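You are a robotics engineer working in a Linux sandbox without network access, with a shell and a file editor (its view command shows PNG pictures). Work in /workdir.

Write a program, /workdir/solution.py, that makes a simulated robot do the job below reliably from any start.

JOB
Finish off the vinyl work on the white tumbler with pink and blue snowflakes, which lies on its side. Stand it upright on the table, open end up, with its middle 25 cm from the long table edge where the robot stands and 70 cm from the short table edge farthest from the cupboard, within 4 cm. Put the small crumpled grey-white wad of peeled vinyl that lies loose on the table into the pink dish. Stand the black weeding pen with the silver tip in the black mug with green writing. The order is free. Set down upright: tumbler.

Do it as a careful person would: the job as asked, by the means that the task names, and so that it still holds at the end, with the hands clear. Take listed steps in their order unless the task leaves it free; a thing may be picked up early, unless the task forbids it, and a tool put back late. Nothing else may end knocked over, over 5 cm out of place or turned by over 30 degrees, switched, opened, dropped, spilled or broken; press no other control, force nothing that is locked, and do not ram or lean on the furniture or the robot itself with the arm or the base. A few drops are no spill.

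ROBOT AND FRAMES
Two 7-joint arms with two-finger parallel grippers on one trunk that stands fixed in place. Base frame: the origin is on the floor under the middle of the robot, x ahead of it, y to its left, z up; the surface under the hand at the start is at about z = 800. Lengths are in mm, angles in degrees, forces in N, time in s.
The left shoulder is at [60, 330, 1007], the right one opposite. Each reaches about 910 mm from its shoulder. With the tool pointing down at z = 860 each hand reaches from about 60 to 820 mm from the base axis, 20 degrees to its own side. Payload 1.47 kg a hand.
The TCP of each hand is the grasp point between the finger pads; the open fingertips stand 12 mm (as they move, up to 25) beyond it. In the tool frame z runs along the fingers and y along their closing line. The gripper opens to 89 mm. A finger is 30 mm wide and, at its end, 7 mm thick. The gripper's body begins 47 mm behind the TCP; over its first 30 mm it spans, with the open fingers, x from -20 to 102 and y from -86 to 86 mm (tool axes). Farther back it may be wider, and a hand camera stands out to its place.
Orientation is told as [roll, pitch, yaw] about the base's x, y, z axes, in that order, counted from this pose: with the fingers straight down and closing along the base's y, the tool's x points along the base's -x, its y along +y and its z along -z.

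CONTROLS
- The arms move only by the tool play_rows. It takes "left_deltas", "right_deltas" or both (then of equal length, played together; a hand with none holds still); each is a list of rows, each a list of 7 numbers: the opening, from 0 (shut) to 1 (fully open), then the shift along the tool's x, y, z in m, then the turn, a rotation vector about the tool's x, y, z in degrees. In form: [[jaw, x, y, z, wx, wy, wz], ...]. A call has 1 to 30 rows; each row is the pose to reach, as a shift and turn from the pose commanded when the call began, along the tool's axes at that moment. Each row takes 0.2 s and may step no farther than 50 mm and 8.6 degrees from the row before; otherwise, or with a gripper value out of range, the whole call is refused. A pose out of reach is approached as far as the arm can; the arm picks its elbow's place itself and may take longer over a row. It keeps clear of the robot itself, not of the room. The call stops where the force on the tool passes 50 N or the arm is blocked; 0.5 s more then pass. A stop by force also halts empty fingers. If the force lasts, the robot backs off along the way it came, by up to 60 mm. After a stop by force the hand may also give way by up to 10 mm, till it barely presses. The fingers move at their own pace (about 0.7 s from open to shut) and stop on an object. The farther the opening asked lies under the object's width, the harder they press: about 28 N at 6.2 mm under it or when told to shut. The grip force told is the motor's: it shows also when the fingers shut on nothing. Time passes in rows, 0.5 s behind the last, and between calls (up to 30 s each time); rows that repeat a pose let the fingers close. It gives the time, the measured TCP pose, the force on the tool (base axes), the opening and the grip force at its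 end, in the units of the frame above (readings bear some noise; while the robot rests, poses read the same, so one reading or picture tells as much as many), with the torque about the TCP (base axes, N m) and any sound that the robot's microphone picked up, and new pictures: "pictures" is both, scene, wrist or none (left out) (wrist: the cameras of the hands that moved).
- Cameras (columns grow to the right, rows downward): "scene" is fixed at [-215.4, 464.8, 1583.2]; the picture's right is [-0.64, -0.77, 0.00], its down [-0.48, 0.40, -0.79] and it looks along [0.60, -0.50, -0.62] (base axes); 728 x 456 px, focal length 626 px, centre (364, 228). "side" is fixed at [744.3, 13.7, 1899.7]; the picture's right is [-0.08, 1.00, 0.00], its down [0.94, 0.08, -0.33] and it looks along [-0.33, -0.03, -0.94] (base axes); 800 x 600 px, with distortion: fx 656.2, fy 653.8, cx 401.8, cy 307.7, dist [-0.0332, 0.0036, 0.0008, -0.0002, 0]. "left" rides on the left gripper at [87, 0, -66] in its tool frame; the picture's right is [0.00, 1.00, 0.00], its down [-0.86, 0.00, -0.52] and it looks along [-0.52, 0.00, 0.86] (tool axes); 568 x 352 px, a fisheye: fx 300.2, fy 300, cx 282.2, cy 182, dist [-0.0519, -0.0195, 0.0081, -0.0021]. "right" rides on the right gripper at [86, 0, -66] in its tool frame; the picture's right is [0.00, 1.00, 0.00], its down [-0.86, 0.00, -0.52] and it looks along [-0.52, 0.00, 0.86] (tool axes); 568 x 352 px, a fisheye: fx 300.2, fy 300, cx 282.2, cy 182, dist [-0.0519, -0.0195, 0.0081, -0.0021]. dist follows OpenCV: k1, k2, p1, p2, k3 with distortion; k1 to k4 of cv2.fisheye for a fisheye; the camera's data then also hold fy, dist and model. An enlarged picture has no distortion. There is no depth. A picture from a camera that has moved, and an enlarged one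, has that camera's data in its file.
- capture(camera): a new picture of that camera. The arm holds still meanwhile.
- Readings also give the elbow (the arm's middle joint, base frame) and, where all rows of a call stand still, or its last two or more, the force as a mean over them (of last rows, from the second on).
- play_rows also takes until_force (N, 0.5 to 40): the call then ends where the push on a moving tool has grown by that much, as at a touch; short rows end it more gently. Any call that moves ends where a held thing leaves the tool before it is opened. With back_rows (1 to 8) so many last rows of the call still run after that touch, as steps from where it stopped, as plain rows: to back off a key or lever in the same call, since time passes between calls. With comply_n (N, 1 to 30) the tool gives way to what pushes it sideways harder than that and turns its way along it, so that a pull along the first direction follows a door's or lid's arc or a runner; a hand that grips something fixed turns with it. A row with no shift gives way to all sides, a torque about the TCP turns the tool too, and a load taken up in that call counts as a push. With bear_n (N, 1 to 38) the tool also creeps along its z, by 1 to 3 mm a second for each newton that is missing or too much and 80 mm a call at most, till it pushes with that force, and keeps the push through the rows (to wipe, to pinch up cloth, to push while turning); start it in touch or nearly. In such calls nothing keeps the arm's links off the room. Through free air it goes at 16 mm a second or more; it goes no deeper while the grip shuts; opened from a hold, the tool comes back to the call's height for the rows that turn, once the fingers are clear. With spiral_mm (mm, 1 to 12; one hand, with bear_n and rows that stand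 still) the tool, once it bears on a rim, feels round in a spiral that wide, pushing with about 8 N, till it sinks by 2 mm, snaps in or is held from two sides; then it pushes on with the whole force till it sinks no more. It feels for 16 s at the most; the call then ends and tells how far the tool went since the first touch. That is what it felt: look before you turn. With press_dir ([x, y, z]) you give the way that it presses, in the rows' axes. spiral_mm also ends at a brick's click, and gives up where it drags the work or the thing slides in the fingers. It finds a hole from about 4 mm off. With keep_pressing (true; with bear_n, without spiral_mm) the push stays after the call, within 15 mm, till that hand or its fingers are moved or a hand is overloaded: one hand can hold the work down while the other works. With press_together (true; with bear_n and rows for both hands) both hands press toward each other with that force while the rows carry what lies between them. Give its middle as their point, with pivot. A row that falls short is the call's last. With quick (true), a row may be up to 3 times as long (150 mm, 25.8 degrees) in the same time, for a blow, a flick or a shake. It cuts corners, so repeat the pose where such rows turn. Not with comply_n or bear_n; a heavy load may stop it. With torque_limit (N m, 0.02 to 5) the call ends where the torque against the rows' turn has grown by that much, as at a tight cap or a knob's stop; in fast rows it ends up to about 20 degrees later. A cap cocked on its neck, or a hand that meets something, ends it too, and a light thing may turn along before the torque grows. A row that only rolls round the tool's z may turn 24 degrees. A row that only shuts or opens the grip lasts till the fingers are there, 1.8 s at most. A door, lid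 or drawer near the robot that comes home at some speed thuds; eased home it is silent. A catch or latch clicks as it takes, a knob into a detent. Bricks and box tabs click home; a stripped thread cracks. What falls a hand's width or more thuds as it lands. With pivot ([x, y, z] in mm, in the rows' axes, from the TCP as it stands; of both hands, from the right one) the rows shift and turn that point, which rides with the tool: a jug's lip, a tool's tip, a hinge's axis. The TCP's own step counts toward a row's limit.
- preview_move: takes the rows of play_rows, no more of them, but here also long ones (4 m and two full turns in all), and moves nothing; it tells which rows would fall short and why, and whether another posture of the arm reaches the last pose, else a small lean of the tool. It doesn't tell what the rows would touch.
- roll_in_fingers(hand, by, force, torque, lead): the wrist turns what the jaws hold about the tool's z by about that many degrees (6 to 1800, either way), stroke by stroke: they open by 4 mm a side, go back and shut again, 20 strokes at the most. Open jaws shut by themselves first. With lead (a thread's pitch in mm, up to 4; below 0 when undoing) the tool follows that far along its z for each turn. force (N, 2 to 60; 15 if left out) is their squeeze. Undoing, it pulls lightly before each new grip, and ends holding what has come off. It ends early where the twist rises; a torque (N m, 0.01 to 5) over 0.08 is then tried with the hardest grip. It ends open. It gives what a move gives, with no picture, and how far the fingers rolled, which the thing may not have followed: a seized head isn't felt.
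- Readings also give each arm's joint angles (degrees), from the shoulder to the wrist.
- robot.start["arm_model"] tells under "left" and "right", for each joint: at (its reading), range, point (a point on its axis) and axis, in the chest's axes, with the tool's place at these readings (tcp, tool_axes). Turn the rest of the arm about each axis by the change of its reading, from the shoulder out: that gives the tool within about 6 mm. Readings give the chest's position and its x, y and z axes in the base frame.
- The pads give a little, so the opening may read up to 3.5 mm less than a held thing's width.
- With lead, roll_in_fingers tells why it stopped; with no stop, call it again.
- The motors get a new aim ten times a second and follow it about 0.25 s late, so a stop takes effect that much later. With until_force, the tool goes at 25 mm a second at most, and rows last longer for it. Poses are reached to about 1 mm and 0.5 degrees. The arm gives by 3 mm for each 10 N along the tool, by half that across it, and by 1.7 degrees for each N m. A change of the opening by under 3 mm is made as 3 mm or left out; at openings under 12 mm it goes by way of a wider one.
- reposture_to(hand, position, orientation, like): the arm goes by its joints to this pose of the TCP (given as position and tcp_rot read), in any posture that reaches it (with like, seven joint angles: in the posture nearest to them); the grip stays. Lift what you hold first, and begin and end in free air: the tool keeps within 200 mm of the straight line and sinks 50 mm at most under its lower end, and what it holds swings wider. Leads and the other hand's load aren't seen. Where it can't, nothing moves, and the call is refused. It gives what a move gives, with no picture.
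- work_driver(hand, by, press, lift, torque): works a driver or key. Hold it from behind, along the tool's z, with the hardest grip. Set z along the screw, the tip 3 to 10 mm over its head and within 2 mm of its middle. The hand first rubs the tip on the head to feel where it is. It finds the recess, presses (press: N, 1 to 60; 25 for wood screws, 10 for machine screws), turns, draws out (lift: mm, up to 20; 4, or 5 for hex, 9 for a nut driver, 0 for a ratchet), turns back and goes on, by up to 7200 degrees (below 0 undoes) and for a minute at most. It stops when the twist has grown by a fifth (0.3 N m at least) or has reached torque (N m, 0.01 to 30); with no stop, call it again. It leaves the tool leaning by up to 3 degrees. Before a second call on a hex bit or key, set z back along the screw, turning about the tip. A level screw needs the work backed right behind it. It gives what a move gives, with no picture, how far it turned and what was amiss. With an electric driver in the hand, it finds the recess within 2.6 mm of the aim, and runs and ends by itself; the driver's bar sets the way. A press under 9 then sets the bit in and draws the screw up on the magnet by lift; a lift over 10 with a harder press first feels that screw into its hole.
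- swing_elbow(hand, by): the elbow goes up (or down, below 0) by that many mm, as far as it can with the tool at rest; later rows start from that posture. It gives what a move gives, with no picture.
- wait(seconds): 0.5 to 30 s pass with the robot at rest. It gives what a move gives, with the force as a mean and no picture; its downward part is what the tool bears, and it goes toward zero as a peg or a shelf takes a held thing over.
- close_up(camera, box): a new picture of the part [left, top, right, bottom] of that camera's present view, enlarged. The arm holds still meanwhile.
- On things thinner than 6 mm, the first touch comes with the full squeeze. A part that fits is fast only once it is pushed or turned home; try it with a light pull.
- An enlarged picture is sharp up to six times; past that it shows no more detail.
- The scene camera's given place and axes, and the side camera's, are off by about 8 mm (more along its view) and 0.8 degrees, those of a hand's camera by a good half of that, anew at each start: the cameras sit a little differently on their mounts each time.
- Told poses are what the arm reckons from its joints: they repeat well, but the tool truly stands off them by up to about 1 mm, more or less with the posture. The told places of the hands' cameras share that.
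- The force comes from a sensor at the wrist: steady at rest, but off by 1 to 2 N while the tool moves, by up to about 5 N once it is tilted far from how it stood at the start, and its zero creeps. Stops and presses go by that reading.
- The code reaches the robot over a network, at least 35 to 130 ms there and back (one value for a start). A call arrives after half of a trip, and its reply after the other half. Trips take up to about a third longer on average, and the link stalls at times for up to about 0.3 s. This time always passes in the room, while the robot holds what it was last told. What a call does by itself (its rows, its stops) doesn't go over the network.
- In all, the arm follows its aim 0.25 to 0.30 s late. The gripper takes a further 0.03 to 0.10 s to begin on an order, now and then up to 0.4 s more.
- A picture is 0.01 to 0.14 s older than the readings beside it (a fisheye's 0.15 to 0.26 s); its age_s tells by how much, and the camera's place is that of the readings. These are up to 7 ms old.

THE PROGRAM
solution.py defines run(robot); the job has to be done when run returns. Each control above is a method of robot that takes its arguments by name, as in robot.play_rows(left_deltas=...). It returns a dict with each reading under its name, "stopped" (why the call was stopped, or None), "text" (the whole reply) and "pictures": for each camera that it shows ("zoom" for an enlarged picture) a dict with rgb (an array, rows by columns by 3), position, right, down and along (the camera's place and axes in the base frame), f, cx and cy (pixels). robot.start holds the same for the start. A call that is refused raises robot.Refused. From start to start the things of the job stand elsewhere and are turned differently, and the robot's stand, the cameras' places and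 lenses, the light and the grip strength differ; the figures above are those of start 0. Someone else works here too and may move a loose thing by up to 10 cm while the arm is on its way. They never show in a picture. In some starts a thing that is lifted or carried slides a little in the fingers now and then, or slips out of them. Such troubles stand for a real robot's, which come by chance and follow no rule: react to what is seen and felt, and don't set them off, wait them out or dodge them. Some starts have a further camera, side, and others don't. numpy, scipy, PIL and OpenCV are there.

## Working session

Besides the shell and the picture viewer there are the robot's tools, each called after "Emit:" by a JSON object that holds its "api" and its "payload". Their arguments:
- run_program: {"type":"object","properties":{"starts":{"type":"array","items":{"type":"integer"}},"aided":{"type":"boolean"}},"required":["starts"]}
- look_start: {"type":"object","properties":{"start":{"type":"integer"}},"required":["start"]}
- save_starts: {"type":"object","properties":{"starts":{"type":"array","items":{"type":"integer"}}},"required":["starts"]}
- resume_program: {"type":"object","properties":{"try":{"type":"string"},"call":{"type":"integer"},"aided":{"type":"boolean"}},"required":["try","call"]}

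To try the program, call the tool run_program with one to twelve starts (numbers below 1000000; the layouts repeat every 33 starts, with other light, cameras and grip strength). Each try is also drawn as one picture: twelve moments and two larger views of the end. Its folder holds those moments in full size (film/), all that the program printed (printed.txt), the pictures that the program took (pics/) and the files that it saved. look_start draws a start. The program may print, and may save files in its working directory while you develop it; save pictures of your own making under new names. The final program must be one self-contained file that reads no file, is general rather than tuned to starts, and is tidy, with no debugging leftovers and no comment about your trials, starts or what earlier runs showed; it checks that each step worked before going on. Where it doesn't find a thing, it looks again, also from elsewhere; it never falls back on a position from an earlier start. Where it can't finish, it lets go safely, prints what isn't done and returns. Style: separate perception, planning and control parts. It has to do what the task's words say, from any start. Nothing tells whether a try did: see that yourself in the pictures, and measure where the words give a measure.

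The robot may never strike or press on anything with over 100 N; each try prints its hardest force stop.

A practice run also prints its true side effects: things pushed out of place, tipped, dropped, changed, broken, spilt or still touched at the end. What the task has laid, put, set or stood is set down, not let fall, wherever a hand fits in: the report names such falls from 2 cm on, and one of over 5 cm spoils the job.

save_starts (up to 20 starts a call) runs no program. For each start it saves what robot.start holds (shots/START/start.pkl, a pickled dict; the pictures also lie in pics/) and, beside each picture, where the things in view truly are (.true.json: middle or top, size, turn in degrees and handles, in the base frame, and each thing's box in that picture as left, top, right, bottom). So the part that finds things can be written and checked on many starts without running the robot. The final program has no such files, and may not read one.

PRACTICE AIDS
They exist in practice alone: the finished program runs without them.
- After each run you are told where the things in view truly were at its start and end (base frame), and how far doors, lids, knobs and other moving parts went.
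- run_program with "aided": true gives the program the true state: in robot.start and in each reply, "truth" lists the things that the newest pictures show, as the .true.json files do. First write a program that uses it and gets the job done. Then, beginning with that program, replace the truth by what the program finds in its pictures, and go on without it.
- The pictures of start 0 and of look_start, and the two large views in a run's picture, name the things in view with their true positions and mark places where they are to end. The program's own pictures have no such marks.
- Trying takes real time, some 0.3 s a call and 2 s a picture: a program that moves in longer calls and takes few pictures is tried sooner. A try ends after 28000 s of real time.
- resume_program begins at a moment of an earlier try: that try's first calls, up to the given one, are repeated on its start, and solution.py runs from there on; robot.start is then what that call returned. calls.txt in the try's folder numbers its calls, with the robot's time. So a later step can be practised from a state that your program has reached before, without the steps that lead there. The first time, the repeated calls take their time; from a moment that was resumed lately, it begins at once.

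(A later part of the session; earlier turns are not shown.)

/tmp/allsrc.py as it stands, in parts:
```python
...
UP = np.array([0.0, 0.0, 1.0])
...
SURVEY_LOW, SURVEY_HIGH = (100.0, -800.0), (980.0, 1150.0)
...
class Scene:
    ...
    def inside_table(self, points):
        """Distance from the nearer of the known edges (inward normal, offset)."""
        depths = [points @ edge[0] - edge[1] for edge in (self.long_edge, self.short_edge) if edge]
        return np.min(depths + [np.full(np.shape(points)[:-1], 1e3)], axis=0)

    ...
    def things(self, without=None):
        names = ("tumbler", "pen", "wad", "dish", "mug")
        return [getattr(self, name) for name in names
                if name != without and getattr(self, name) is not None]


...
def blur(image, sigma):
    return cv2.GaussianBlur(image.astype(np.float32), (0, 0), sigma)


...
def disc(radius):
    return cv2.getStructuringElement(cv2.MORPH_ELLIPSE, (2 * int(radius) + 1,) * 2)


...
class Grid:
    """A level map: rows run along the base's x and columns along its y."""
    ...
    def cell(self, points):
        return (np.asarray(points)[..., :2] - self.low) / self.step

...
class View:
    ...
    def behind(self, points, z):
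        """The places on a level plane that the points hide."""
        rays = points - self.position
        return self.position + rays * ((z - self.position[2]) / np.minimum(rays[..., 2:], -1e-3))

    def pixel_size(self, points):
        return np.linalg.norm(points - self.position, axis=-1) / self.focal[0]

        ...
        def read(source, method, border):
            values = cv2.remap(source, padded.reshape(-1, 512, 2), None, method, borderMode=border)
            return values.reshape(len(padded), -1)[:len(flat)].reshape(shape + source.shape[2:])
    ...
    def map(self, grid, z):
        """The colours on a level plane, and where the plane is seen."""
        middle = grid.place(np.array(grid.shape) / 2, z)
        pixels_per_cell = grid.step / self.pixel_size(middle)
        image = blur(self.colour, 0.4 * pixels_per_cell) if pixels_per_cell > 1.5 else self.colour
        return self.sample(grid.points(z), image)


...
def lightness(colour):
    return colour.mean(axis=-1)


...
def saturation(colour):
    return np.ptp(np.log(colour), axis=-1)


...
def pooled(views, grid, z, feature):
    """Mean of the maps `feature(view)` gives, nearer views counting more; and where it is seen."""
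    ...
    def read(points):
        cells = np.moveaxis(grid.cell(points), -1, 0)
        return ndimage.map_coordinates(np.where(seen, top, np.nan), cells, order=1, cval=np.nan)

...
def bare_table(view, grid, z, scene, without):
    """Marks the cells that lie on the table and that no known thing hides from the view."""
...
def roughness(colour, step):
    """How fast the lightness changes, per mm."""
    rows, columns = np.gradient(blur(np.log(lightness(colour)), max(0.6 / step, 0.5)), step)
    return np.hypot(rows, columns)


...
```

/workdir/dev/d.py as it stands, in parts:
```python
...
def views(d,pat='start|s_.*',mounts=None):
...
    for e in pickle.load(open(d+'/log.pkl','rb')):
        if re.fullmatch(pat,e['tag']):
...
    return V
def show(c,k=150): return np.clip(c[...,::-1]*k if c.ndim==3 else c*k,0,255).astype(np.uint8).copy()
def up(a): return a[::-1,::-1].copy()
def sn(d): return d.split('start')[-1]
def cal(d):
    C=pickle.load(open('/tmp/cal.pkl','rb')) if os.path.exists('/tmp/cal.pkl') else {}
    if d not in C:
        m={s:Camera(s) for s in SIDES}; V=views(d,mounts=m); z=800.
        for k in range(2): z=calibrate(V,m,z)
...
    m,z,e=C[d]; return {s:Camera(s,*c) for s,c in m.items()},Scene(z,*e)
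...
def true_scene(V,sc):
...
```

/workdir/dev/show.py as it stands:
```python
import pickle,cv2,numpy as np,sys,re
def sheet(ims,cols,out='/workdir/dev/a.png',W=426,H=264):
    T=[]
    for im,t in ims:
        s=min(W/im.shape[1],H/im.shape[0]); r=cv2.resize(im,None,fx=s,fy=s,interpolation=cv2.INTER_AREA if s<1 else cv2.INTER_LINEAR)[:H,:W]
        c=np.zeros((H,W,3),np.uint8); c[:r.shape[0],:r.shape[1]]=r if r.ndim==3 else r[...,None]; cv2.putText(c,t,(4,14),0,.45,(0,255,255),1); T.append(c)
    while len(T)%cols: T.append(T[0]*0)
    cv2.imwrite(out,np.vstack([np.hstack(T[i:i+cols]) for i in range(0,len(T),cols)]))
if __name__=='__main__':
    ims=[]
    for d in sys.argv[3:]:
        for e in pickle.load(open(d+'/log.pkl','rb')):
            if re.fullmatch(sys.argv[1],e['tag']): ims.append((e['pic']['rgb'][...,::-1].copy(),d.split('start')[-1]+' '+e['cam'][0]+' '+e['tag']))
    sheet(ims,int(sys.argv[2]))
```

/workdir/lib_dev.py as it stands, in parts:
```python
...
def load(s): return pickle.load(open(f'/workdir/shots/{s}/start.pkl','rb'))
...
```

```bash
cd /workdir; cat exp/aj.py exp/e5.py dev/d.py dev/p.py
```

```text
import pickle
np.set_printoptions(precision=1,suppress=True,linewidth=170)
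LOGF=open('trace.txt','w')
def say(*a): print(*a,file=LOGF,flush=True)
HELD=[None]
def inhand(o,h):
    if not HELD[0] or HELD[0][1]!=h: return
    P=read_pose(o,h); T=[t for t in o['truth'] if t['name']=={'wad':'vinyl wad','pen':'weeding pen','tumbler':'snowflake tumbler'}[HELD[0][0]]]
    if T:
        t=min(T,key=lambda t:np.linalg.norm(P.p-t['centre'])); say('     IN',HELD[0][0],o['t'],P.to_tool(t['centre']),'tilt',t['tilt'],'tool',round(np.degrees(np.arcsin(P.axes[2,0])),1),'w',o[h+'_grip_width'],'z',t['foot_top_z'][0])
class Spy:
    def __init__(s,r): s.r=r; s.start=r.start; s.Refused=r.Refused
    def __getattr__(s,n):
        def f(**k):
            o=getattr(s.r,n)(**k)
            if n in('play_rows','reposture_to'):
                h=k.get('hand') or ('left' if 'left_deltas' in k else 'right')
                say('  ',o['t'],n[:4],h[0],len(k.get(h+'_deltas',[])),o[h+'_position'],'F',o[h+'_ft_force'],'w',o[h+'_grip_width'],o[h+'_finger_force'],o['stopped'] or '',*[l for l in o['text'].split('\n') if not l.startswith(('left','right','chest','t:','truth','stop'))]); inhand(o,h)
            if n=='preview_move': say('   preview',o['text'][:200])
            return o
        return f
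def fisheye_px(p,P):
    d=P-p['position']; x=d@p['right']; y=d@p['down']; z=d@p['along']; r=np.hypot(x,y)+1e-9; t=np.arctan2(r,z); k=p['dist']; t2=t*t
    s=t*(1+t2*(k[0]+t2*(k[1]+t2*(k[2]+t2*k[3]))))/r
    return np.array([p['f']*x*s+p['cx'],p['fy']*y*s+p['cy']])
class Job:
    def __init__(s,robot):
        s.h=Hands(Spy(robot)); s.sc=Scene(); s.P=Planner(robot.start,s.sc); s.log=[]
        s.h.readings=dict(robot.start); s.absorb(robot.start['truth'])
        c=s.sc.tumbler.centre; s.sc.long_edge=(np.array([1.,0,0]),c[0]-458); s.sc.short_edge=(np.array([0,-1.,0]),-(c[1]+837))
        for h in SIDES: s.rec('start',h,robot.start['pictures'][h])
    def absorb(s,T):
        g=lambda n:[t for t in T if t['name']==n]; sc=s.sc
        for t in g('snowflake tumbler'):
            a=heading(t['yaw']+90.) if t['tilt']>45 else UP; sc.tumbler=Rod(np.array(t['centre'])-a*102.5,a,205,37)
        for t in g('weeding pen'):
            a=heading(t['yaw']+90.) if t['tilt']>75 else UP; sc.pen=Rod(np.array(t['centre'])-a*64-UP,a,PEN_LENGTH,6)
        for t in g('scrap dish'): sc.dish=Dish(at_height(t['centre'],800),sc.dish.scraps if sc.dish else [])
        for t in g('vinyl wad'):
            if t['size'][1]==17: sc.wad=Wad(np.array(t['centre']))
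            elif sc.dish: sc.dish.scraps=[Wad(np.array(t['centre']))]
        for t in g('steel mug'): sc.mug=Mug(at_height(t['centre'],800)-16*heading(t['yaw']-90.),t['yaw']-90.)
    def rec(s,tag,h,p):
        s.log.append(dict(tag=tag,cam=h,pic=p,st={k:v for k,v in s.h.readings.items() if k not in('pictures','text')}))
    def shot(s,h,tag,zoom=None,half=70,absorb=True):
        p=s.h.picture(h); s.rec(tag,h,p)
        T=s.h.readings['truth']
        if absorb: s.absorb(T)
        say('shot',tag,h,[(t['name'][-7:],t['centre'],t.get('yaw'),t.get('tilt')) for t in T if t['name'] in('snowflake tumbler','weeding pen','vinyl wad','steel mug','scrap dish')] if not tag.startswith('s_') else '')
        if zoom is not None:
            u,v=fisheye_px(p,zoom); u=np.clip(u,half,568-half); v=np.clip(v,half,352-half)
            s.rec(tag+'_z',h,s.h.enlarged(h,[int(u-half),int(v-half),int(u+half),int(v+half)]))
    def travel(s,side,goal):
        H=s.h
        if np.linalg.norm(H.pose(side).p-goal.p)<3 and np.linalg.norm(turn_between(H.pose(side).axes,goal.axes))<2: return True
        legs=s.P.route(side,H.pose(side),H.joints(side),goal,H.opening[side],H.joints(other_side(side)))
        if not legs: say('NO ROUTE',side,goal.p); return False
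        for leg in legs:
            r=H.jump(side,*leg) if isinstance(leg,tuple) else H.play(side,leg)
            if r: say('TRAVEL STOP',r); return False
        return True
    def rest(s,side): return s.travel(side,s.P.rest_pose(side))
    def cam(s,side,c,yaw,tilt):
        A=tool_axes(yaw,tilt); return s.travel(side,Pose(np.array(c,float)-A@CAMERA_PLACE,A))
    def look(s,target,dist,tag,sides=SIDES,half=70,tilts=(31,15,0,45)):
        opts=[]
        for side in sides:
            b=bearing(target-s.P.arms[side].shoulder)
            looks=[(abs(dy)*.1+3*i,b+dy,t) for dy in(0,-40,40) for i,t in enumerate(tilts)]
            opts+=[(c+np.linalg.norm(p.p-s.h.pose(side).p)*.02,side,p) for c,p in s.P.viewpoints(side,target,dist,looks)]
        c,side,p=min(opts,key=lambda o:o[0])
        s.rest(other_side(side)); s.travel(side,p); s.shot(side,tag,target,half); return side
    def survey(s):
        for side,o in(('left',1),('right',-1)):
            s.cam(side,[420,o*240,1200],-o*90,0); s.shot(side,'s_turn')
        for side,o in(('left',1),('right',-1)):
            s.cam(side,[490,o*200,1210],0,0); s.shot(side,'s_back')
        for side,o in(('left',1),('right',-1)):
            s.cam(side,[500,o*220,1250],0,31); s.shot(side,'s_down')
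        for side,o in(('left',1),('right',-1)):
            s.cam(side,[700,o*190,1220],0,31); s.shot(side,'s_far')
        s.cam('left',[330,800,1200],45,31); s.shot('left','s_edge')
        s.cam('right',[330,-480,1200],-20,31); s.shot('right','s_edge')
    def transfer(s,name,turn=0):
        H,P,sc=s.h,s.P,s.sc
        say('=====',name)
        if name=='wad': s.look(sc.dish.centre,300,'dish',half=80); s.look(sc.wad.centre,280,'wad',half=50)
        if name=='pen': s.look(sc.mug.centre+40*UP,320,'mug',half=100,tilts=(0,62,-5)); s.look(sc.pen.centre,280,'pen',half=90)
        if name=='tumbler':
            for tag,r in(('tend',sc.tumbler),('topen',sc.tumbler.reversed())):
                e=r.foot; b=bearing(r.axis)
                looks=[(abs(t-75)+abs(d)*.5,b+d,t) for t in(85,75,65) for d in(0,-20,20,-35,35)]+[(abs(t+10)+abs(d)*.5,b+180+d,t) for t in(-15,-5) for d in(0,-20,20,-35,35)]
                v=sorted([(c,h,p) for h in SIDES for c,p in P.viewpoints(h,e,300,looks)],key=lambda e:e[0])
                for c,h,p in v[:3]:
                    s.rest(other_side(h))
                    if s.travel(h,p): s.shot(h,tag,e,60); break
            s.look(sc.tumbler.centre,330,'tumbler',half=130)
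        for attempt in range(4):
            side,g=P.pick(name)
            if g is None: say('NO PLAN'); return
            s.rest(other_side(side)); s.travel(side,g.hover); H.grip(side,g.opening)
            c=getattr(sc,name).centre
            s.shot(side,name+'_hover')
            if np.linalg.norm(getattr(sc,name).centre-c)>5: say('MOVED'); continue
            r=H.move(side,g.pose.shifted(5*UP) if name!='tumbler' else g.pose,8,until_force=6)
            if name!='tumbler':
                r=H.move(side,g.pose.shifted(-6*UP),.6,until_force=2); say('touch at',H.pose(side).p[2]-g.pose.p[2]); H.move(side,H.pose(side).shifted(1.6*UP))
            s.shot(side,name+'_at')
            if np.linalg.norm(getattr(sc,name).centre-c)>5: say('MOVED LATE'); H.move(side,g.hover); continue
            break
        w=min(g.opening,g.width+8+3.5)
        while w>3 and H.readings[side+'_finger_force']<5:
            w-=3.5; H.opening[side]=w; H.play(side,[H.pose(side)])
        if name!='wad': H.grip(side,H.width(side)+3.5)
        HELD[0]=(name,side)
        H.grip(side,0); s.shot(side,name+'_closed',absorb=False)
        if turn:
            a=H.pose(side); b=Pose(at_height(sc.tumbler_goal(),a.p[2]),turn_about(UP,turn)@a.axes)
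            H.play(side,densely(a,[a.shifted(110*UP),b.shifted(110*UP),b.shifted(15*UP)],20,5)); H.move(side,b.shifted(-5*UP),1.,until_force=3); HELD[0]=None
            H.grip(side,FULL_OPENING); H.move(side,H.pose(side).shifted(120*UP)); s.shot(side,'turned'); return 'lost'
        c,put,path=P.put(name,side,g,H.pose(side),H.joints(side))
        H.can_play(side,path+[put.pose])
        k=next(i for i,p in enumerate(path) if g.held.in_base(p).lowest>sc.table_z+25)
        r=H.play(side,densely(H.pose(side),path[:k+1],10,3)); s.shot(side,name+'_lift',absorb=False)
        rest=densely(H.pose(side),path[k+1:],31,6.1)
        for i in range(0,len(rest),7): r=r or H.play(side,rest[i:i+7])
        s.shot(side,name+'_over',absorb=False)
        if r or H.width(side)<3: say('LOST',r); HELD[0]=None; H.grip(side,FULL_OPENING); H.move(side,H.pose(side).shifted(80*UP)); s.shot(side,'lost'); s.look(getattr(sc,name).centre,330,'lost2'); return 'lost'
        if name!='wad':
            o=other_side(side); now=H.pose(side); tgt=g.held.in_base(now).at(30. if name=='pen' else 100.)
            b=bearing(now.axes[:,1]); best=[]
            for dist in(330,450,600):
                looks=[(abs(d)*.5+abs(t-70)*.5+abs(dist-450)*.05,b+f+d,t) for f in(0,180) for d in(0,-25,25,-50,50) for t in(55,70,85)]
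                best+=P.viewpoints(o,tgt,dist,looks,H.joints(side))[:6]
            best=sorted([e for e in best if e[1].p[0]>250],key=lambda e:e[0])
            setattr(sc,name,g.held.in_base(now))
            for c,p in best[:4]:
                if s.travel(o,p): say('side view',c,p.p); s.shot(o,name+'_inhand',tgt,70 if name=='pen' else 110,absorb=False); break
            else: say('NO SIDE VIEW')
        H.move(side,put.pose.shifted(18*UP),8,until_force=5)
        r=H.move(side,put.pose.shifted((0 if name=='wad' else -8)*UP),1.0,until_force=3); say('nominal',put.pose.p)
        H.settle(); say('F',H.force(side))
        s.shot(side,name+'_down',absorb=False)
        H.grip(side,put.opening); s.shot(side,name+'_open',absorb=False)
        HELD[0]=None
        H.play(side,densely(H.pose(side),put.retreat,15)); s.shot(side,name+'_away')
        H.grip(side,FULL_OPENING)
        s.look({'wad':sc.dish.centre,'pen':sc.mug.centre+60*UP,'tumbler':sc.tumbler_goal()+150*UP}[name],300,name+'_check',[side],half=90)
def run(robot):
    k=int(abs(robot.start['left_position'][0])*10)%6
    j=Job(robot)
    try:
        j.survey()
        for n in('wad','pen','tumbler'):
            if n=='tumbler' and k<4: j.transfer(n,[100,-90,130,-120][k])
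            if j.transfer(n)=='lost': j.transfer(n)
        for h in SIDES: j.rest(h)
    finally:
        pickle.dump(j.log,open('log.pkl','wb'))
import sys,glob,pickle,time,re,os
sys.path.insert(0,'/workdir/dev'); sys.path.insert(0,'/workdir')
from show import sheet
_src=''.join(open(f).read() for f in sorted(glob.glob('/workdir/src/[0-4]*.py')))
open('/tmp/allsrc.py','w').write(_src)
exec(compile(_src,'/tmp/allsrc.py','exec'))
np.set_printoptions(precision=2,suppress=True,linewidth=170)
RUNS=sorted(glob.glob('/workdir/runs/00[578]_*'),key=lambda d:int(d.split('start')[-1]))
def views(d,pat='start|s_.*',mounts=None):
    mounts=mounts or {s:Camera(s) for s in SIDES}; V=[]
    for e in pickle.load(open(d+'/log.pkl','rb')):
        if re.fullmatch(pat,e['tag']):
            v=View(e['pic'],mounts[e['cam']],read_pose(e['st'],e['cam']),e['st'][e['cam']+'_grip_width']); v.side=e['cam']; v.tag=e['tag']; v.truth=e['st'].get('truth',[]); V.append(v)
    return V
def show(c,k=150): return np.clip(c[...,::-1]*k if c.ndim==3 else c*k,0,255).astype(np.uint8).copy()
def up(a): return a[::-1,::-1].copy()
def sn(d): return d.split('start')[-1]
def cal(d):
    C=pickle.load(open('/tmp/cal.pkl','rb')) if os.path.exists('/tmp/cal.pkl') else {}
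    if d not in C:
        m={s:Camera(s) for s in SIDES}; V=views(d,mounts=m); z=800.
        for k in range(2): z=calibrate(V,m,z)
        C[d]=({s:(c.mount,c.tint) for s,c in m.items()},z,find_edges(V,z)); pickle.dump(C,open('/tmp/cal.pkl','wb'))
    m,z,e=C[d]; return {s:Camera(s,*c) for s,c in m.items()},Scene(z,*e)
def tr(V,name,first=True,size1=None):
    for v in V:
        for t in v.truth:
            if t['name']==name and (size1 is None or t['size'][1]==size1): return t
def true_scene(V,sc):
    t=tr(V,'snowflake tumbler')
    if t: a=heading(t['yaw']+90.) if t['tilt']>45 else UP; sc.tumbler=Rod(np.array(t['centre'])-a*102.5,a,205,37)
    t=tr(V,'weeding pen')
    if t: a=heading(t['yaw']+90.); sc.pen=Rod(np.array(t['centre'])-a*64-UP,a,PEN_LENGTH,6)
    t=tr(V,'scrap dish')
    if t: sc.dish=Dish(at_height(t['centre'],800))
    t=tr(V,'steel mug')
    if t: sc.mug=Mug(at_height(t['centre'],800)-16*heading(t['yaw']-90.),t['yaw']-105.)
    return sc
G=Grid((130,-700),(900,700),2.)
import sys,time; sys.path.insert(0,'/workdir')
from lib_dev import *
for f in ('00_head','10_things','30_arm','31_room','32_plan'): exec(open(f'/workdir/src/{f}.py').read())
np.set_printoptions(precision=0,suppress=True,linewidth=170)
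def scene_of(T):
    g=lambda n:[t for t in T if t['name']==n]
    sc=Scene(); t=g('snowflake tumbler')[0]; a=heading(t['yaw']+90.); c=np.array(t['centre'])
    sc.tumbler=Rod(c-a*102.5,a,205,37)
    sc.long_edge=(np.array([1.,0,0]),c[0]-458); sc.short_edge=(np.array([0,-1.,0]),-(c[1]+837))
    t=g('weeding pen')[0]; a=heading(t['yaw']+90.); sc.pen=Rod(np.array(t['centre'])-a*64-UP,a,PEN_LENGTH,6)
    w=sorted(g('vinyl wad'),key=lambda t:t['centre'][2]); sc.wad=Wad(np.array(w[0]['centre']))
    sc.dish=Dish(at_height(g('scrap dish')[0]['centre'],800),[Wad(np.array(w[1]['centre']))])
    t=g('steel mug')[0]; sc.mug=Mug(at_height(t['centre'],800)-16*heading(t['yaw']-90.),t['yaw']-90.)
    return sc
if __name__=='__main__':
  for s in map(int,sys.argv[1:]):
    st=load(s); sc=scene_of(truth(s)); P=Planner(st,sc)
    for n in os.environ.get('N','wad pen tumbler').split():
        t=time.time(); side,g=P.pick(n); t=time.time()-t
        if g is None: print(s,n,'NONE',round(t,1)); continue
        q=P.arms[side].posture(g.pose); c,put,path=P.put(n,side,g,g.pose,q)
        qe=P.arms[side].follow(q,path+densely(put.hover,[put.pose]))[-1] if put else None
        print(s,n,side,round(t,1),'g',round(g.cost),g.opening,'x',round(bearing(g.pose.axes[:,0])),round(np.degrees(np.arcsin(g.pose.axes[2,0]))),'put',round(c),put and (round(put.cost),round(bearing(put.pose.axes[:,2])),round(np.degrees(np.arcsin(put.pose.axes[2,2]))),len(path)),qe)
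```

```bash
cd /workdir; cat dev/show.py lib_dev.py; python3 - <<'E'
import json
for s in (0,4):
    T={}
    import glob
    for f in glob.glob(f'shots/{s}/pics/*.true.json'):
        j=json.load(open(f))
        for t in (j if isinstance(j,list) else j.get('things',j)):
            T[(t['name'],tuple(t['centre']))]=t
    for k,t in T.items(): print(s,t['name'],t['centre'],t['size'],t.get('yaw'))
E
```

```text
import pickle,cv2,numpy as np,sys,re
def sheet(ims,cols,out='/workdir/dev/a.png',W=426,H=264):
    T=[]
    for im,t in ims:
        s=min(W/im.shape[1],H/im.shape[0]); r=cv2.resize(im,None,fx=s,fy=s,interpolation=cv2.INTER_AREA if s<1 else cv2.INTER_LINEAR)[:H,:W]
        c=np.zeros((H,W,3),np.uint8); c[:r.shape[0],:r.shape[1]]=r if r.ndim==3 else r[...,None]; cv2.putText(c,t,(4,14),0,.45,(0,255,255),1); T.append(c)
    while len(T)%cols: T.append(T[0]*0)
    cv2.imwrite(out,np.vstack([np.hstack(T[i:i+cols]) for i in range(0,len(T),cols)]))
if __name__=='__main__':
    ims=[]
    for d in sys.argv[3:]:
        for e in pickle.load(open(d+'/log.pkl','rb')):
            if re.fullmatch(sys.argv[1],e['tag']): ims.append((e['pic']['rgb'][...,::-1].copy(),d.split('start')[-1]+' '+e['cam'][0]+' '+e['tag']))
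    sheet(ims,int(sys.argv[2]))
import pickle, json, glob, os, numpy as np
def load(s): return pickle.load(open(f'/workdir/shots/{s}/start.pkl','rb'))
def truth(s):
    T={}
    for f in glob.glob(f'/workdir/shots/{s}/pics/*.true.json'):
        for t in json.load(open(f))['things']:
            k=(t['name'],tuple(t.get('centre',t.get('top',[]))))
            T[k]=t
    return list(T.values())Traceback (most recent call last):
  File "<stdin>", line 8, in <module>
KeyError: 'centre'
```

View /workdir/start0/pics/000_side.png

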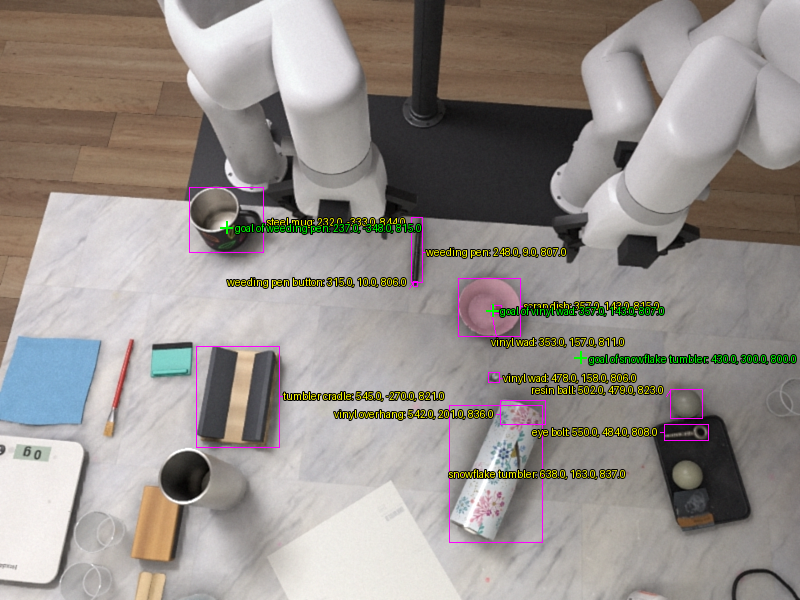

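```bash
cd /workdir; cat > src/24_clutter.py <<'E'
class Clutter:
    """How high the other things on the table may reach.

    A place in the air is free once the views see plain table through it.
    """

    LEVELS = (0.0, 15.0, 30.0, 45.0, 60.0, 80.0, 105.0, 135.0, 165.0, 195.0, 225.0)
    TALLEST = 250.0

    def __init__(self, views, scene):
        self.grid, self.table_z = Grid(SURVEY_LOW, SURVEY_HIGH, 6.0), scene.table_z
        fine = Grid(SURVEY_LOW, SURVEY_HIGH, 2.0)
        plain = [self.plain_table(view, fine, scene) for view in views]
        self.heights = np.full(self.grid.shape, self.TALLEST)
        open_above = np.ones(self.grid.shape, bool)
        for level in self.LEVELS[::-1]:
            points = self.grid.points(scene.table_z + level)
            free, blocked = np.zeros(self.grid.shape), np.zeros(self.grid.shape)
            for view, verdicts in zip(views, plain):
                cells = np.moveaxis(fine.cell(view.behind(points, scene.table_z)), -1, 0)
                verdict = ndimage.map_coordinates(verdicts, cells, order=0)
                free += verdict > 0
                blocked += verdict < 0
            seen_through = (free >= 2) | ((free == 1) & (blocked <= 2))
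            open_above &= ~ndimage.binary_opening(~seen_through & (blocked >= 2), np.ones((5, 5)))
            self.heights[seen_through & open_above] = level
        points = self.grid.points(scene.table_z)
        self.heights[scene.inside_table(points) < 12.0] = 0.0
        for thing in scene.things():
            beneath = np.min([thing.distance(points + rise * UP) for rise in (5.0, 30.0)], axis=0)
            self.heights[ndimage.binary_fill_holes(beneath < 22.0)] = 0.0
        self.heights = ndimage.grey_opening(self.heights, size=(3, 3))
        rises = np.arange(0.0, 400.0, self.grid.step)
        self.gaps = ndimage.distance_transform_edt(
            rises >= self.heights[..., None], sampling=self.grid.step)

    @staticmethod
    def plain_table(view, grid, scene):
        """A map with 1 where the view shows plain table, -1 where else it shows, 0 elsewhere."""
        colour, seen = view.map(grid, scene.table_z)
        points = grid.points(scene.table_z)
        seen &= (scene.inside_table(points) > 6.0) & (view.pixel_size(points) < 3.0)
        smooth = blur(colour, 1.0)
        plain = ((roughness(smooth, grid.step) < 0.016) & (saturation(smooth) < 0.12)
                 & (lightness(smooth) > 0.5))
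        plain = cv2.morphologyEx(np.uint8(plain & seen), cv2.MORPH_OPEN, disc(5))
        _, labels, stats, _ = cv2.connectedComponentsWithStats(plain, connectivity=4)
        plain = (plain > 0) & (stats[labels, cv2.CC_STAT_AREA] * grid.step ** 2 > 12000.0)
        return np.where(plain, 1, -1).astype(np.int8) * seen

    def distance(self, points):
        cells = np.c_[self.grid.cell(points), (points[:, 2] - self.table_z) / self.grid.step]
        return ndimage.map_coordinates(self.gaps, cells.T, order=1, mode="nearest")
E
cat > /tmp/c.py <<'E'
exec(open('/workdir/dev/d.py').read())
ims=[]
for d in RUNS:
    if sn(d) not in ('4','6','10','13','16'): continue
    m,sc=cal(d); V=views(d,mounts=m); true_scene(V,sc)
    C=Clutter(V,sc)
    ims.append((cv2.applyColorMap(up(np.uint8(C.heights)),cv2.COLORMAP_JET),sn(d)))
fine=Grid(SURVEY_LOW,SURVEY_HIGH,2.)
ch=[pooled(V,fine,sc.table_z,lambda v:(lambda c,s:(c[...,k],s))(*v.map(fine,sc.table_z)))[0] for k in range(3)]
ims.append((up(show(np.dstack(ch))),'mosaic'))
sheet(ims,2,W=650,H=294)
E
python3 /tmp/c.py
```

```text
(no output)
```

View /workdir/dev/a.png

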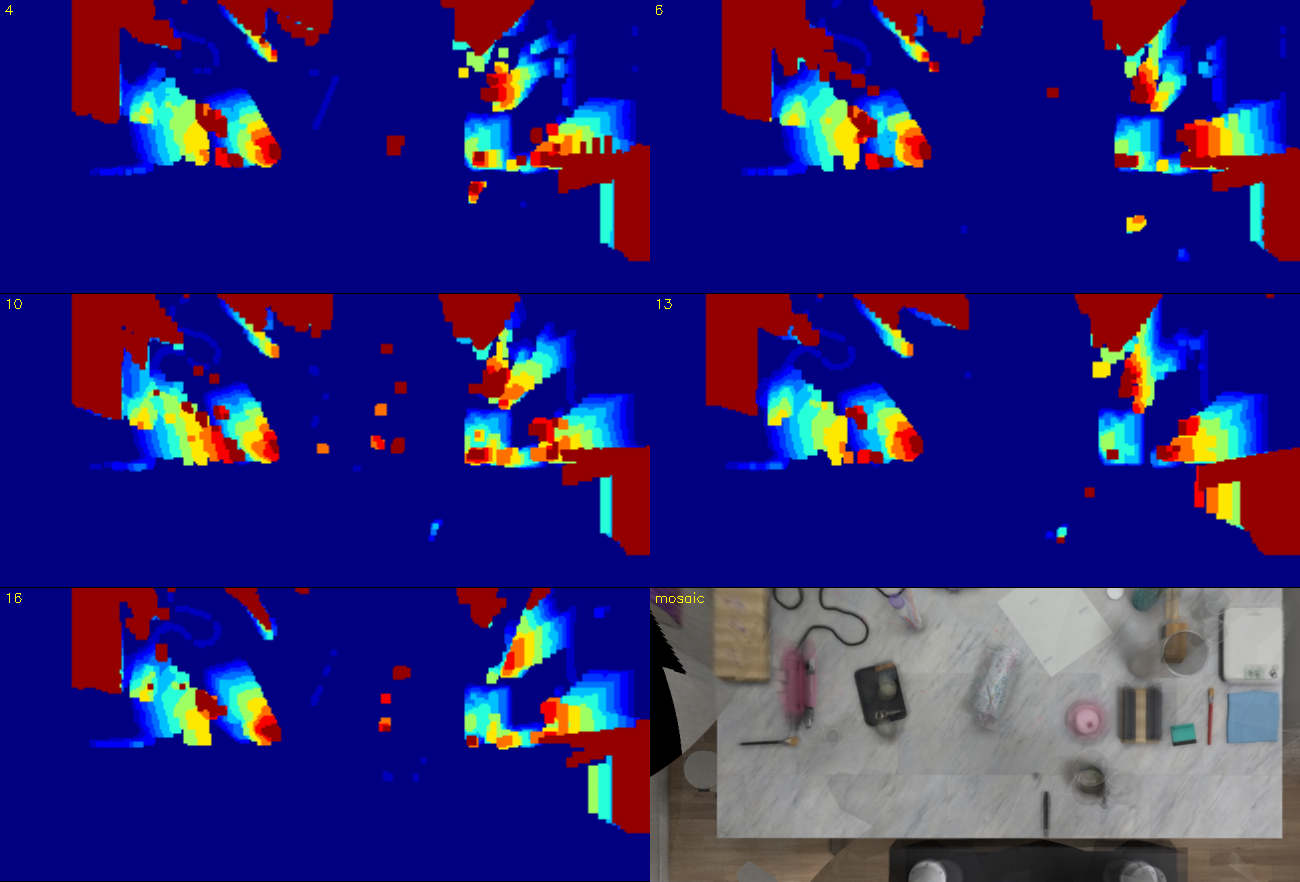

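```bash
cd /workdir; python3 - <<'E'
p='src/24_clutter.py'; s=open(p).read()
s=s.replace("""        return np.where(plain, 1, -1).astype(np.int8) * seen
""","""        foreign = cv2.erode(np.uint8(bare_table(view, grid, scene.table_z, scene, None)), disc(8))
        return np.where(plain, 1, -foreign.astype(np.int8)) * seen
""")
s=s.replace("ndimage.binary_opening(~seen_through & (blocked >= 2), np.ones((5, 5)))","ndimage.binary_opening((free == 0) & (blocked >= 2), np.ones((5, 5)))")
open(p,'w').write(s)
E
sed -i "s/if sn(d) not in .*continue/if '008' not in d: continue/; s/^fine=.*//; s/^ch=.*//; s/^ims.append((up(show.*//" /tmp/c.py; python3 /tmp/c.py
```

```text
(no output)
```

View /workdir/dev/a.png

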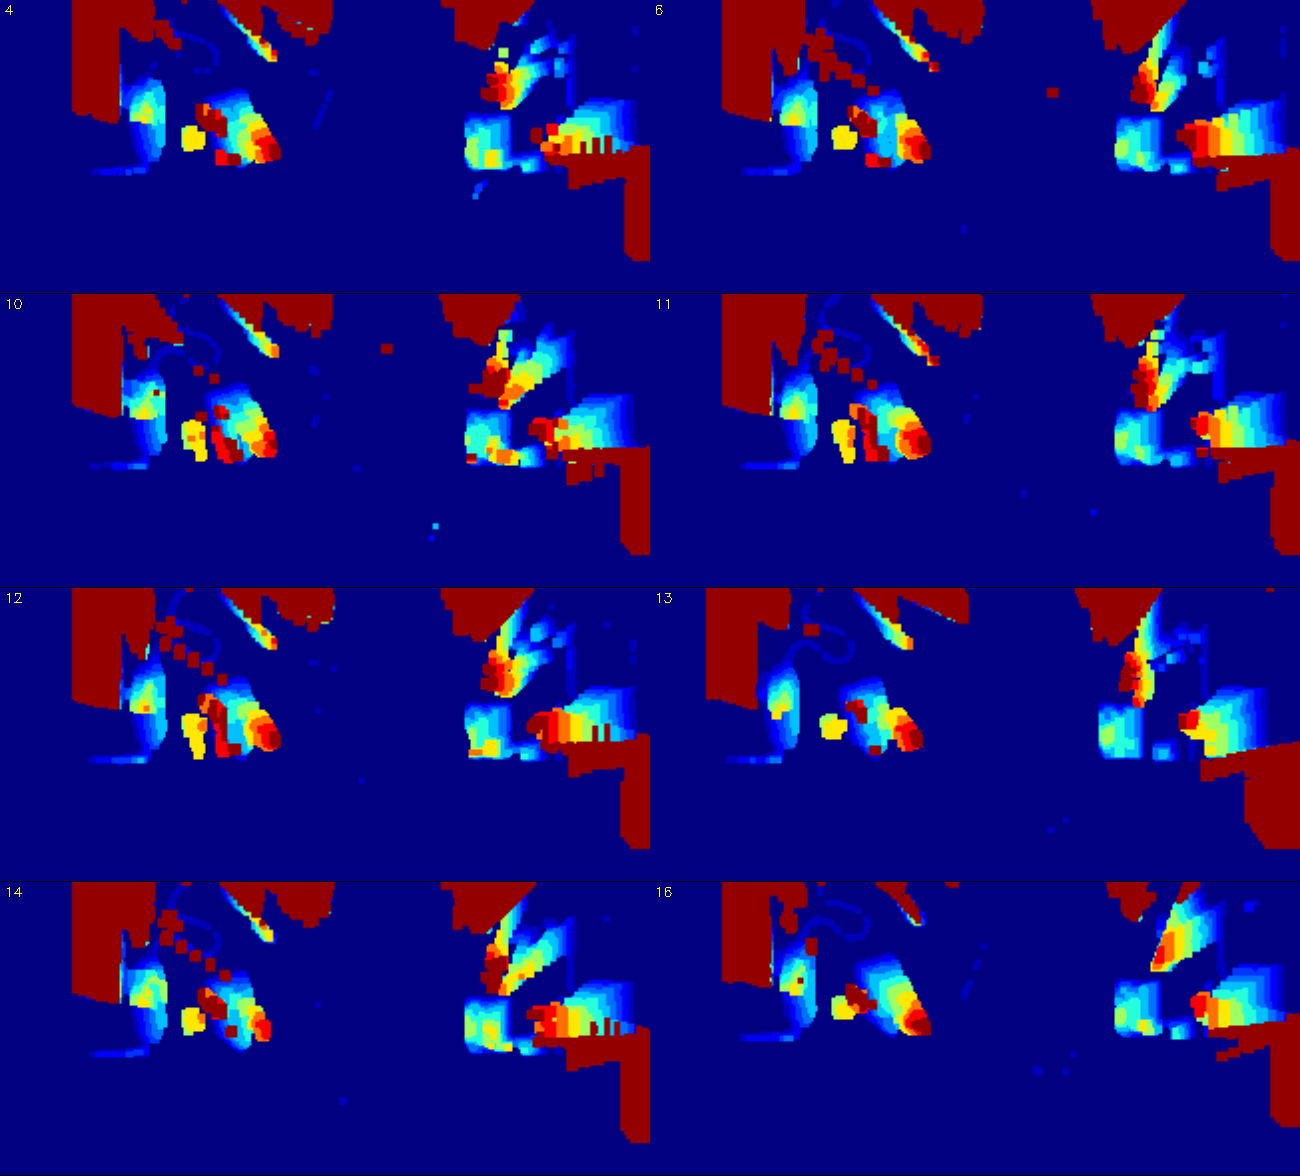

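```bash
cd /workdir; python3 - <<'E'
import glob,re,numpy as np
for d in sorted(glob.glob('runs/00[578]_*'),key=lambda d:int(d.split('start')[-1])):
    L=open(d+'/trace.txt').read().split('\n'); segs=[]; cur=None
    for l in L:
        if l.startswith('====='): cur=[]; segs.append(cur)
        m=re.match(r'\s+IN (\w+) ([\d.]+) \[(.*)\] tilt ([\d.]+) tool ([-\d.]+) w ([\d.]+)',l)
        if m: cur.append((m[1],np.array(m[3].split(),float),float(m[4]),float(m[5]),float(m[6])))
    out=[]
    for s in segs:
        if not s: continue
        p=np.array([e[1] for e in s]); dev=np.abs(p-p[0]).max(0)
        rel=[abs(90-e[2])-abs(e[3]) for e in s]
        out.append(f"{s[0][0][:3]} {dev.round().astype(int)} a{np.ptp(np.abs(rel)) if s[0][0]!='wad' else 0:.0f}")
    print(d[5:],' | '.join(out))
E
python3 dev/show.py 'pen_(hover|at|closed|over|down|away|check|check_z)' 4 runs/008_start6 runs/008_start12
```

```text
005_start0 
007_start1 wad [1 2 4] a0 | pen [11  2 30] a8 | tum [1 2 2] a1
007_start2 wad [1 1 2] a0 | pen [1 1 2] a3 | tum [  9  47 120] a42
007_start3 wad [0 1 2] a0 | pen [20  1 14] a18 | tum [1 1 4] a4
008_start4 wad [ 1  0 31] a0 | wad [1 1 2] a0 | pen [0 1 2] a2 | tum [ 30  95 109] a1 | tum [3 1 2] a1
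007_start5 wad [1 1 3] a0 | pen [19  1 19] a24 | tum [1 0 1] a1
008_start6 wad [1 1 3] a0 | pen [19  2 11] a13 | tum [0 1 1] a1
007_start7 wad [1 1 3] a0 | pen [1 1 2] a2 | tum [1 0 1] a1
007_start8 wad [1 0 1] a0 | pen [18  1 19] a25 | tum [1 1 1] a0
007_start9 wad [1 1 2] a0 | pen [20  3 20] a24 | tum [2 1 0] a0
008_start10 wad [1 1 2] a0 | pen [110   5  24] a16 | tum [139 243 119] a0 | tum [1 1 1] a2
008_start11 wad [2 1 2] a0 | pen [10  1 36] a0 | pen [9 6 4] a6 | tum [1 1 0] a0 | tum [23  1  8] a7
008_start12 wad [1 2 3] a0 | pen [1 1 3] a3 | tum [0 1 1] a1 | tum [0 1 1] a0
008_start13 wad [1 1 2] a0 | pen [1 0 3] a4 | tum [1 4 2] a1
008_start14 wad [1 1 3] a0 | pen [0 1 2] a3 | tum [0 0 0] a0 | tum [3 0 0] a0
007_start15 wad [2 2 3] a0 | pen [20 12 33] a0 | tum [ 44  60 114] a61
008_start16 wad [1 1 4] a0 | pen [1 2 1] a2 | tum [1 0 2] a3 | tum [3 4 6] a3
```

View /workdir/dev/a.png

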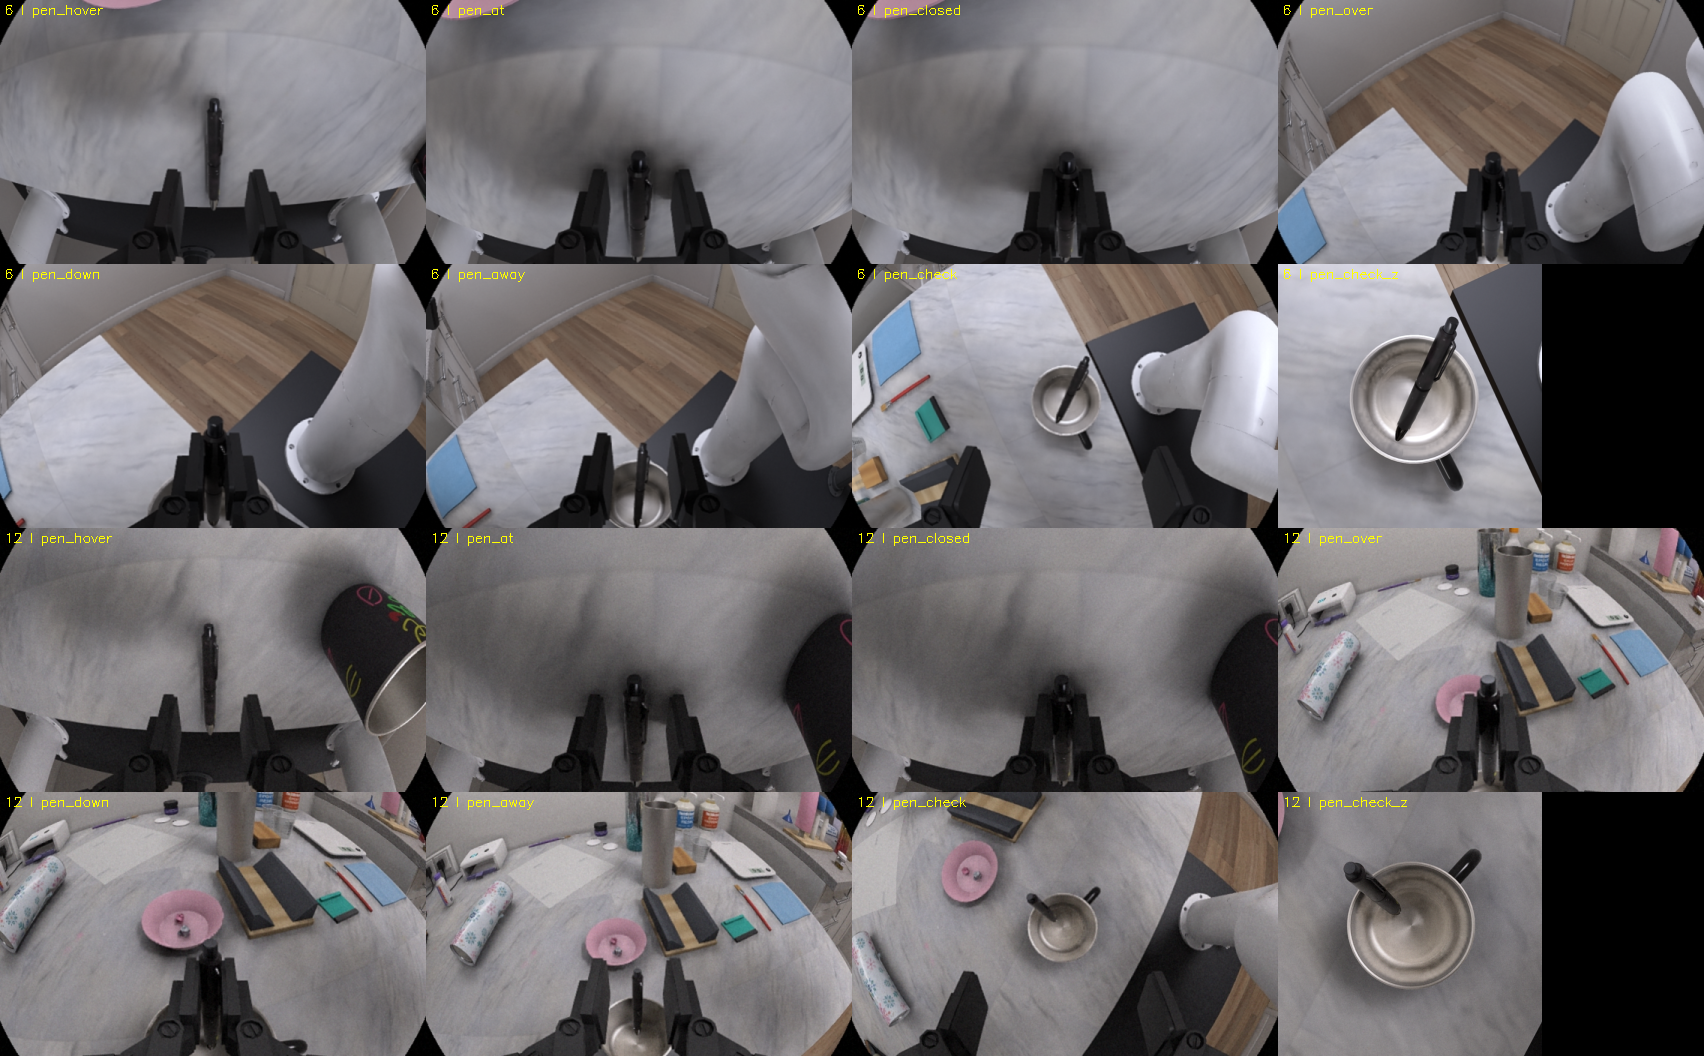

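```bash
cd /workdir; for r in 007_start1 008_start10 007_start15 008_start11 007_start9; do echo $r; grep -E "IN pen|shot pen_(closed|lift|over|down|open)" runs/$r/trace.txt | cut -c1-75 | sed 's/\[(.*//; s/^ *//' | awk '{printf "%s; ", $0} END {print ""}' | sed 's/IN pen //g; s/  */ /g; s/ w [0-9.]* z[ 0-9.]*//g; s/shot pen_//g' | cut -c1-1500; done
```

```text
007_start1
133.7 [-30. -0.2 30. ] tilt 90 tool -14.9; closed left ; 135.7 [-22. 1.6 53.8] tilt 98 tool -14.9; lift left ; 136.5 [-18.6 -1.8 60.5] tilt 90 tool -14.5; over left ; 
008_start10
159.4 [-43.3 1.1 24.4] tilt 90 tool -6.1; closed left ; 161.5 [-43.6 1.1 24.4] tilt 90 tool -6.0; lift left ; 163.6 [-43.5 1.1 24.6] tilt 106 tool 9.4; 166.4 [-42.7 1.1 24.2] tilt 143 tool 47.3; 168.0 [-42.4 0.9 24.2] tilt 165 tool 69.3; over left ; 169.2 [-42.5 1.1 23.9] tilt 165 tool 69.2; 173.3 [-43.2 0.9 24.1] tilt 165 tool 69.3; down left ; 176.0 [-153. 6.4 48.1] tilt 138 tool 69.3; open left ; 
007_start15
120.1 [-34.4 -1.1 42.9] tilt 90 tool -25.2; closed left ; 122.0 [-14.3 11. 75.9] tilt 90 tool -25.1; lift left ; over left ; 
008_start11
159.8 [-42.7 0.6 25.2] tilt 90 tool -6.0; closed left ; 162.1 [-32.7 1.2 61.5] tilt 90 tool -6.0; lift left ; over left ; 220.0 [-42.3 -2.1 27.3] tilt 90 tool -6.0; closed left ; 222.0 [-42.1 -2. 27.5] tilt 90 tool -5.9; lift left ; 224.8 [-42.6 -1.5 27.4] tilt 74 tool 10.3; 227.0 [-42.7 -2.2 27.6] tilt 34 tool 49.6; 228.4 [-42. -1.5 27.1] tilt 18 tool 65.9; over left ; 240.8 [-41.9 -2.3 27.7] tilt 18 tool 66.0; 245.1 [-42.2 -1.6 27. ] tilt 19 tool 66.0; down left ; 247.7 [-33.7 4.4 31. ] tilt 13 tool 65.9; open left ; 
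007_start9
121.4 [-43.3 0.6 25.2] tilt 90 tool -6.2; closed left ; 123.3 [-43.8 0.9 25.4] tilt 90 tool -6.2; lift left ; 125.3 [-44. 0.9 24.5] tilt 124 tool 27.4; 127.5 [-43.5 1.3 24.1] tilt 163 tool 66.7; 128.7 [-43.2 1.5 24.1] tilt 174 tool 78.0; over left ; 140.2 [-43.9 1.9 23.6] tilt 174 tool 78.0; 145.0 [-43.6 1.6 24.4] tilt 174 tool 78.1; down left ; 147.7 [-63.1 -2.1 4.9] tilt 138 tool 78.0; open left ; 
```

```bash
cd /workdir; awk '/shot pen_over/{f=1} f{print} /shot pen_away/{exit}' runs/008_start10/trace.txt | cut -c1-220; echo; awk '/===== pen/{f=1} f{print} /shot pen_lift/{exit}' runs/007_start1/trace.txt | tail -16 | cut -c1-200
```

```text
shot pen_over left [('tumbler', [638.0, 113.0, 837.0], -112.0, 90), ('nyl wad', [545.0, -128.0, 810.0], -177.0, 0), ('ap dish', [552.0, -139.0, 815.0], -48.0, 0), ('ing pen', [260.0, -223.0, 981.0], -76.0, 165), ('eel mu
NO ROUTE right [ 337.5  -65.1 1098.9]
NO ROUTE right [ 316.  -105.1 1139.1]
NO SIDE VIEW
   169.2 play l 12 [254.5, -217.8, 1025.2] F [-0.7, -0.1, 0.9] w 13.2 27.6 
     IN pen 169.2 [-42.5   1.1  23.9] tilt 165 tool 69.2 w 13.2 z 913.0
   173.3 play l 30 [254.4, -217.9, 1020.9] F [-0.6, 0.0, 0.9] w 13.2 27.6 
     IN pen 173.3 [-43.2   0.9  24.1] tilt 165 tool 69.3 w 13.2 z 907.0
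nominal [ 251.7 -229.2  923.7]
F [-0.5  0.   1. ]
shot pen_down left [('tumbler', [638.0, 113.0, 837.0], -112.0, 90), ('nyl wad', [545.0, -128.0, 810.0], -177.0, 0), ('ap dish', [552.0, -139.0, 815.0], -48.0, 0), ('ing pen', [260.0, -223.0, 972.0], -76.0, 165), ('eel mu
   176.0 play l 3 [254.4, -218.0, 1021.0] F [-0.5, 0.0, 1.2] w 31.7 0.0  heard: thud
     IN pen 176.0 [-153.     6.4   48.1] tilt 138 tool 69.3 w 31.7 z 808.0
shot pen_open left [('tumbler', [638.0, 113.0, 837.0], -112.0, 90), ('nyl wad', [545.0, -128.0, 810.0], -177.0, 0), ('ap dish', [552.0, -139.0, 815.0], -48.0, 0), ('ing pen', [242.0, -222.0, 861.0], -136.0, 138), ('eel m
   176.9 play l 14 [254.4, -218.0, 1021.0] F [-0.6, 0.0, 1.2] w 31.7 0.0 
shot pen_away left [('tumbler', [638.0, 113.0, 837.0], -112.0, 90), ('nyl wad', [545.0, -128.0, 810.0], -177.0, 0), ('ap dish', [552.0, -139.0, 815.0], -48.0, 0), ('ing pen', [242.0, -222.0, 861.0], -136.0, 138), ('eel m

   124.6 play l 19 [285.4, -91.8, 827.7] F [1.4, 0.3, 0.6] w 36.4 0.4 stopped in row 15 (left hand): the force on the tool changed by as much as was asked; the commanded pose now lies on the row's lin
touch at -1.7533372936774185
   125.5 play l 1 [285.4, -91.9, 828.4] F [1.4, 0.2, 0.1] w 36.4 0.0 
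shot pen_at left [('tumbler', [638.0, 63.0, 837.0], -112.0, 90), ('nyl wad', [423.0, -129.0, 810.0], -148.0, 0), ('ap dish', [428.0, -118.0, 815.0], 55.0, 0), ('ing pen', [248.0, -91.0, 807.0], -90.0,
   126.8 play l 1 [284.7, -91.3, 828.4] F [1.0, 0.2, 0.3] w 20.3 0.1 
   128.3 play l 1 [284.8, -91.3, 828.4] F [1.0, -0.1, 0.2] w 16.4 0.0 
   129.7 play l 1 [284.8, -91.3, 828.4] F [0.8, -0.1, 0.3] w 13.1 0.0 
   130.7 play l 1 [284.7, -91.2, 828.3] F [1.0, 0.0, 0.4] w 13.1 16.9 
   132.2 play l 3 [284.7, -91.3, 828.3] F [0.9, -0.1, 0.3] w 16.0 0.2 
   133.7 play l 3 [284.7, -91.2, 828.3] F [0.8, -0.1, 0.3] w 13.1 28.5 
     IN pen 133.7 [-30.   -0.2  30. ] tilt 90 tool -14.9 w 13.1 z 797.0
shot pen_closed left [('tumbler', [638.0, 63.0, 837.0], -112.0, 90), ('nyl wad', [423.0, -129.0, 810.0], -148.0, 0), ('ap dish', [428.0, -118.0, 815.0], 55.0, 0), ('ing pen', [248.0, -91.0, 807.0], -9
   preview every row is in reach
   135.7 play l 4 [285.1, -91.3, 860.3] F [1.1, -0.2, -0.2] w 10.1 1.7 
     IN pen 135.7 [-22.    1.6  53.8] tilt 98 tool -14.9 w 10.1 z 797.0
shot pen_lift left [('tumbler', [638.0, 63.0, 837.0], -112.0, 90), ('nyl wad', [423.0, -129.0, 810.0], -148.0, 0), ('ap dish', [428.0, -118.0, 815.0], 55.0, 0), ('ing pen', [252.0, -93.0, 808.0], -89.
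```

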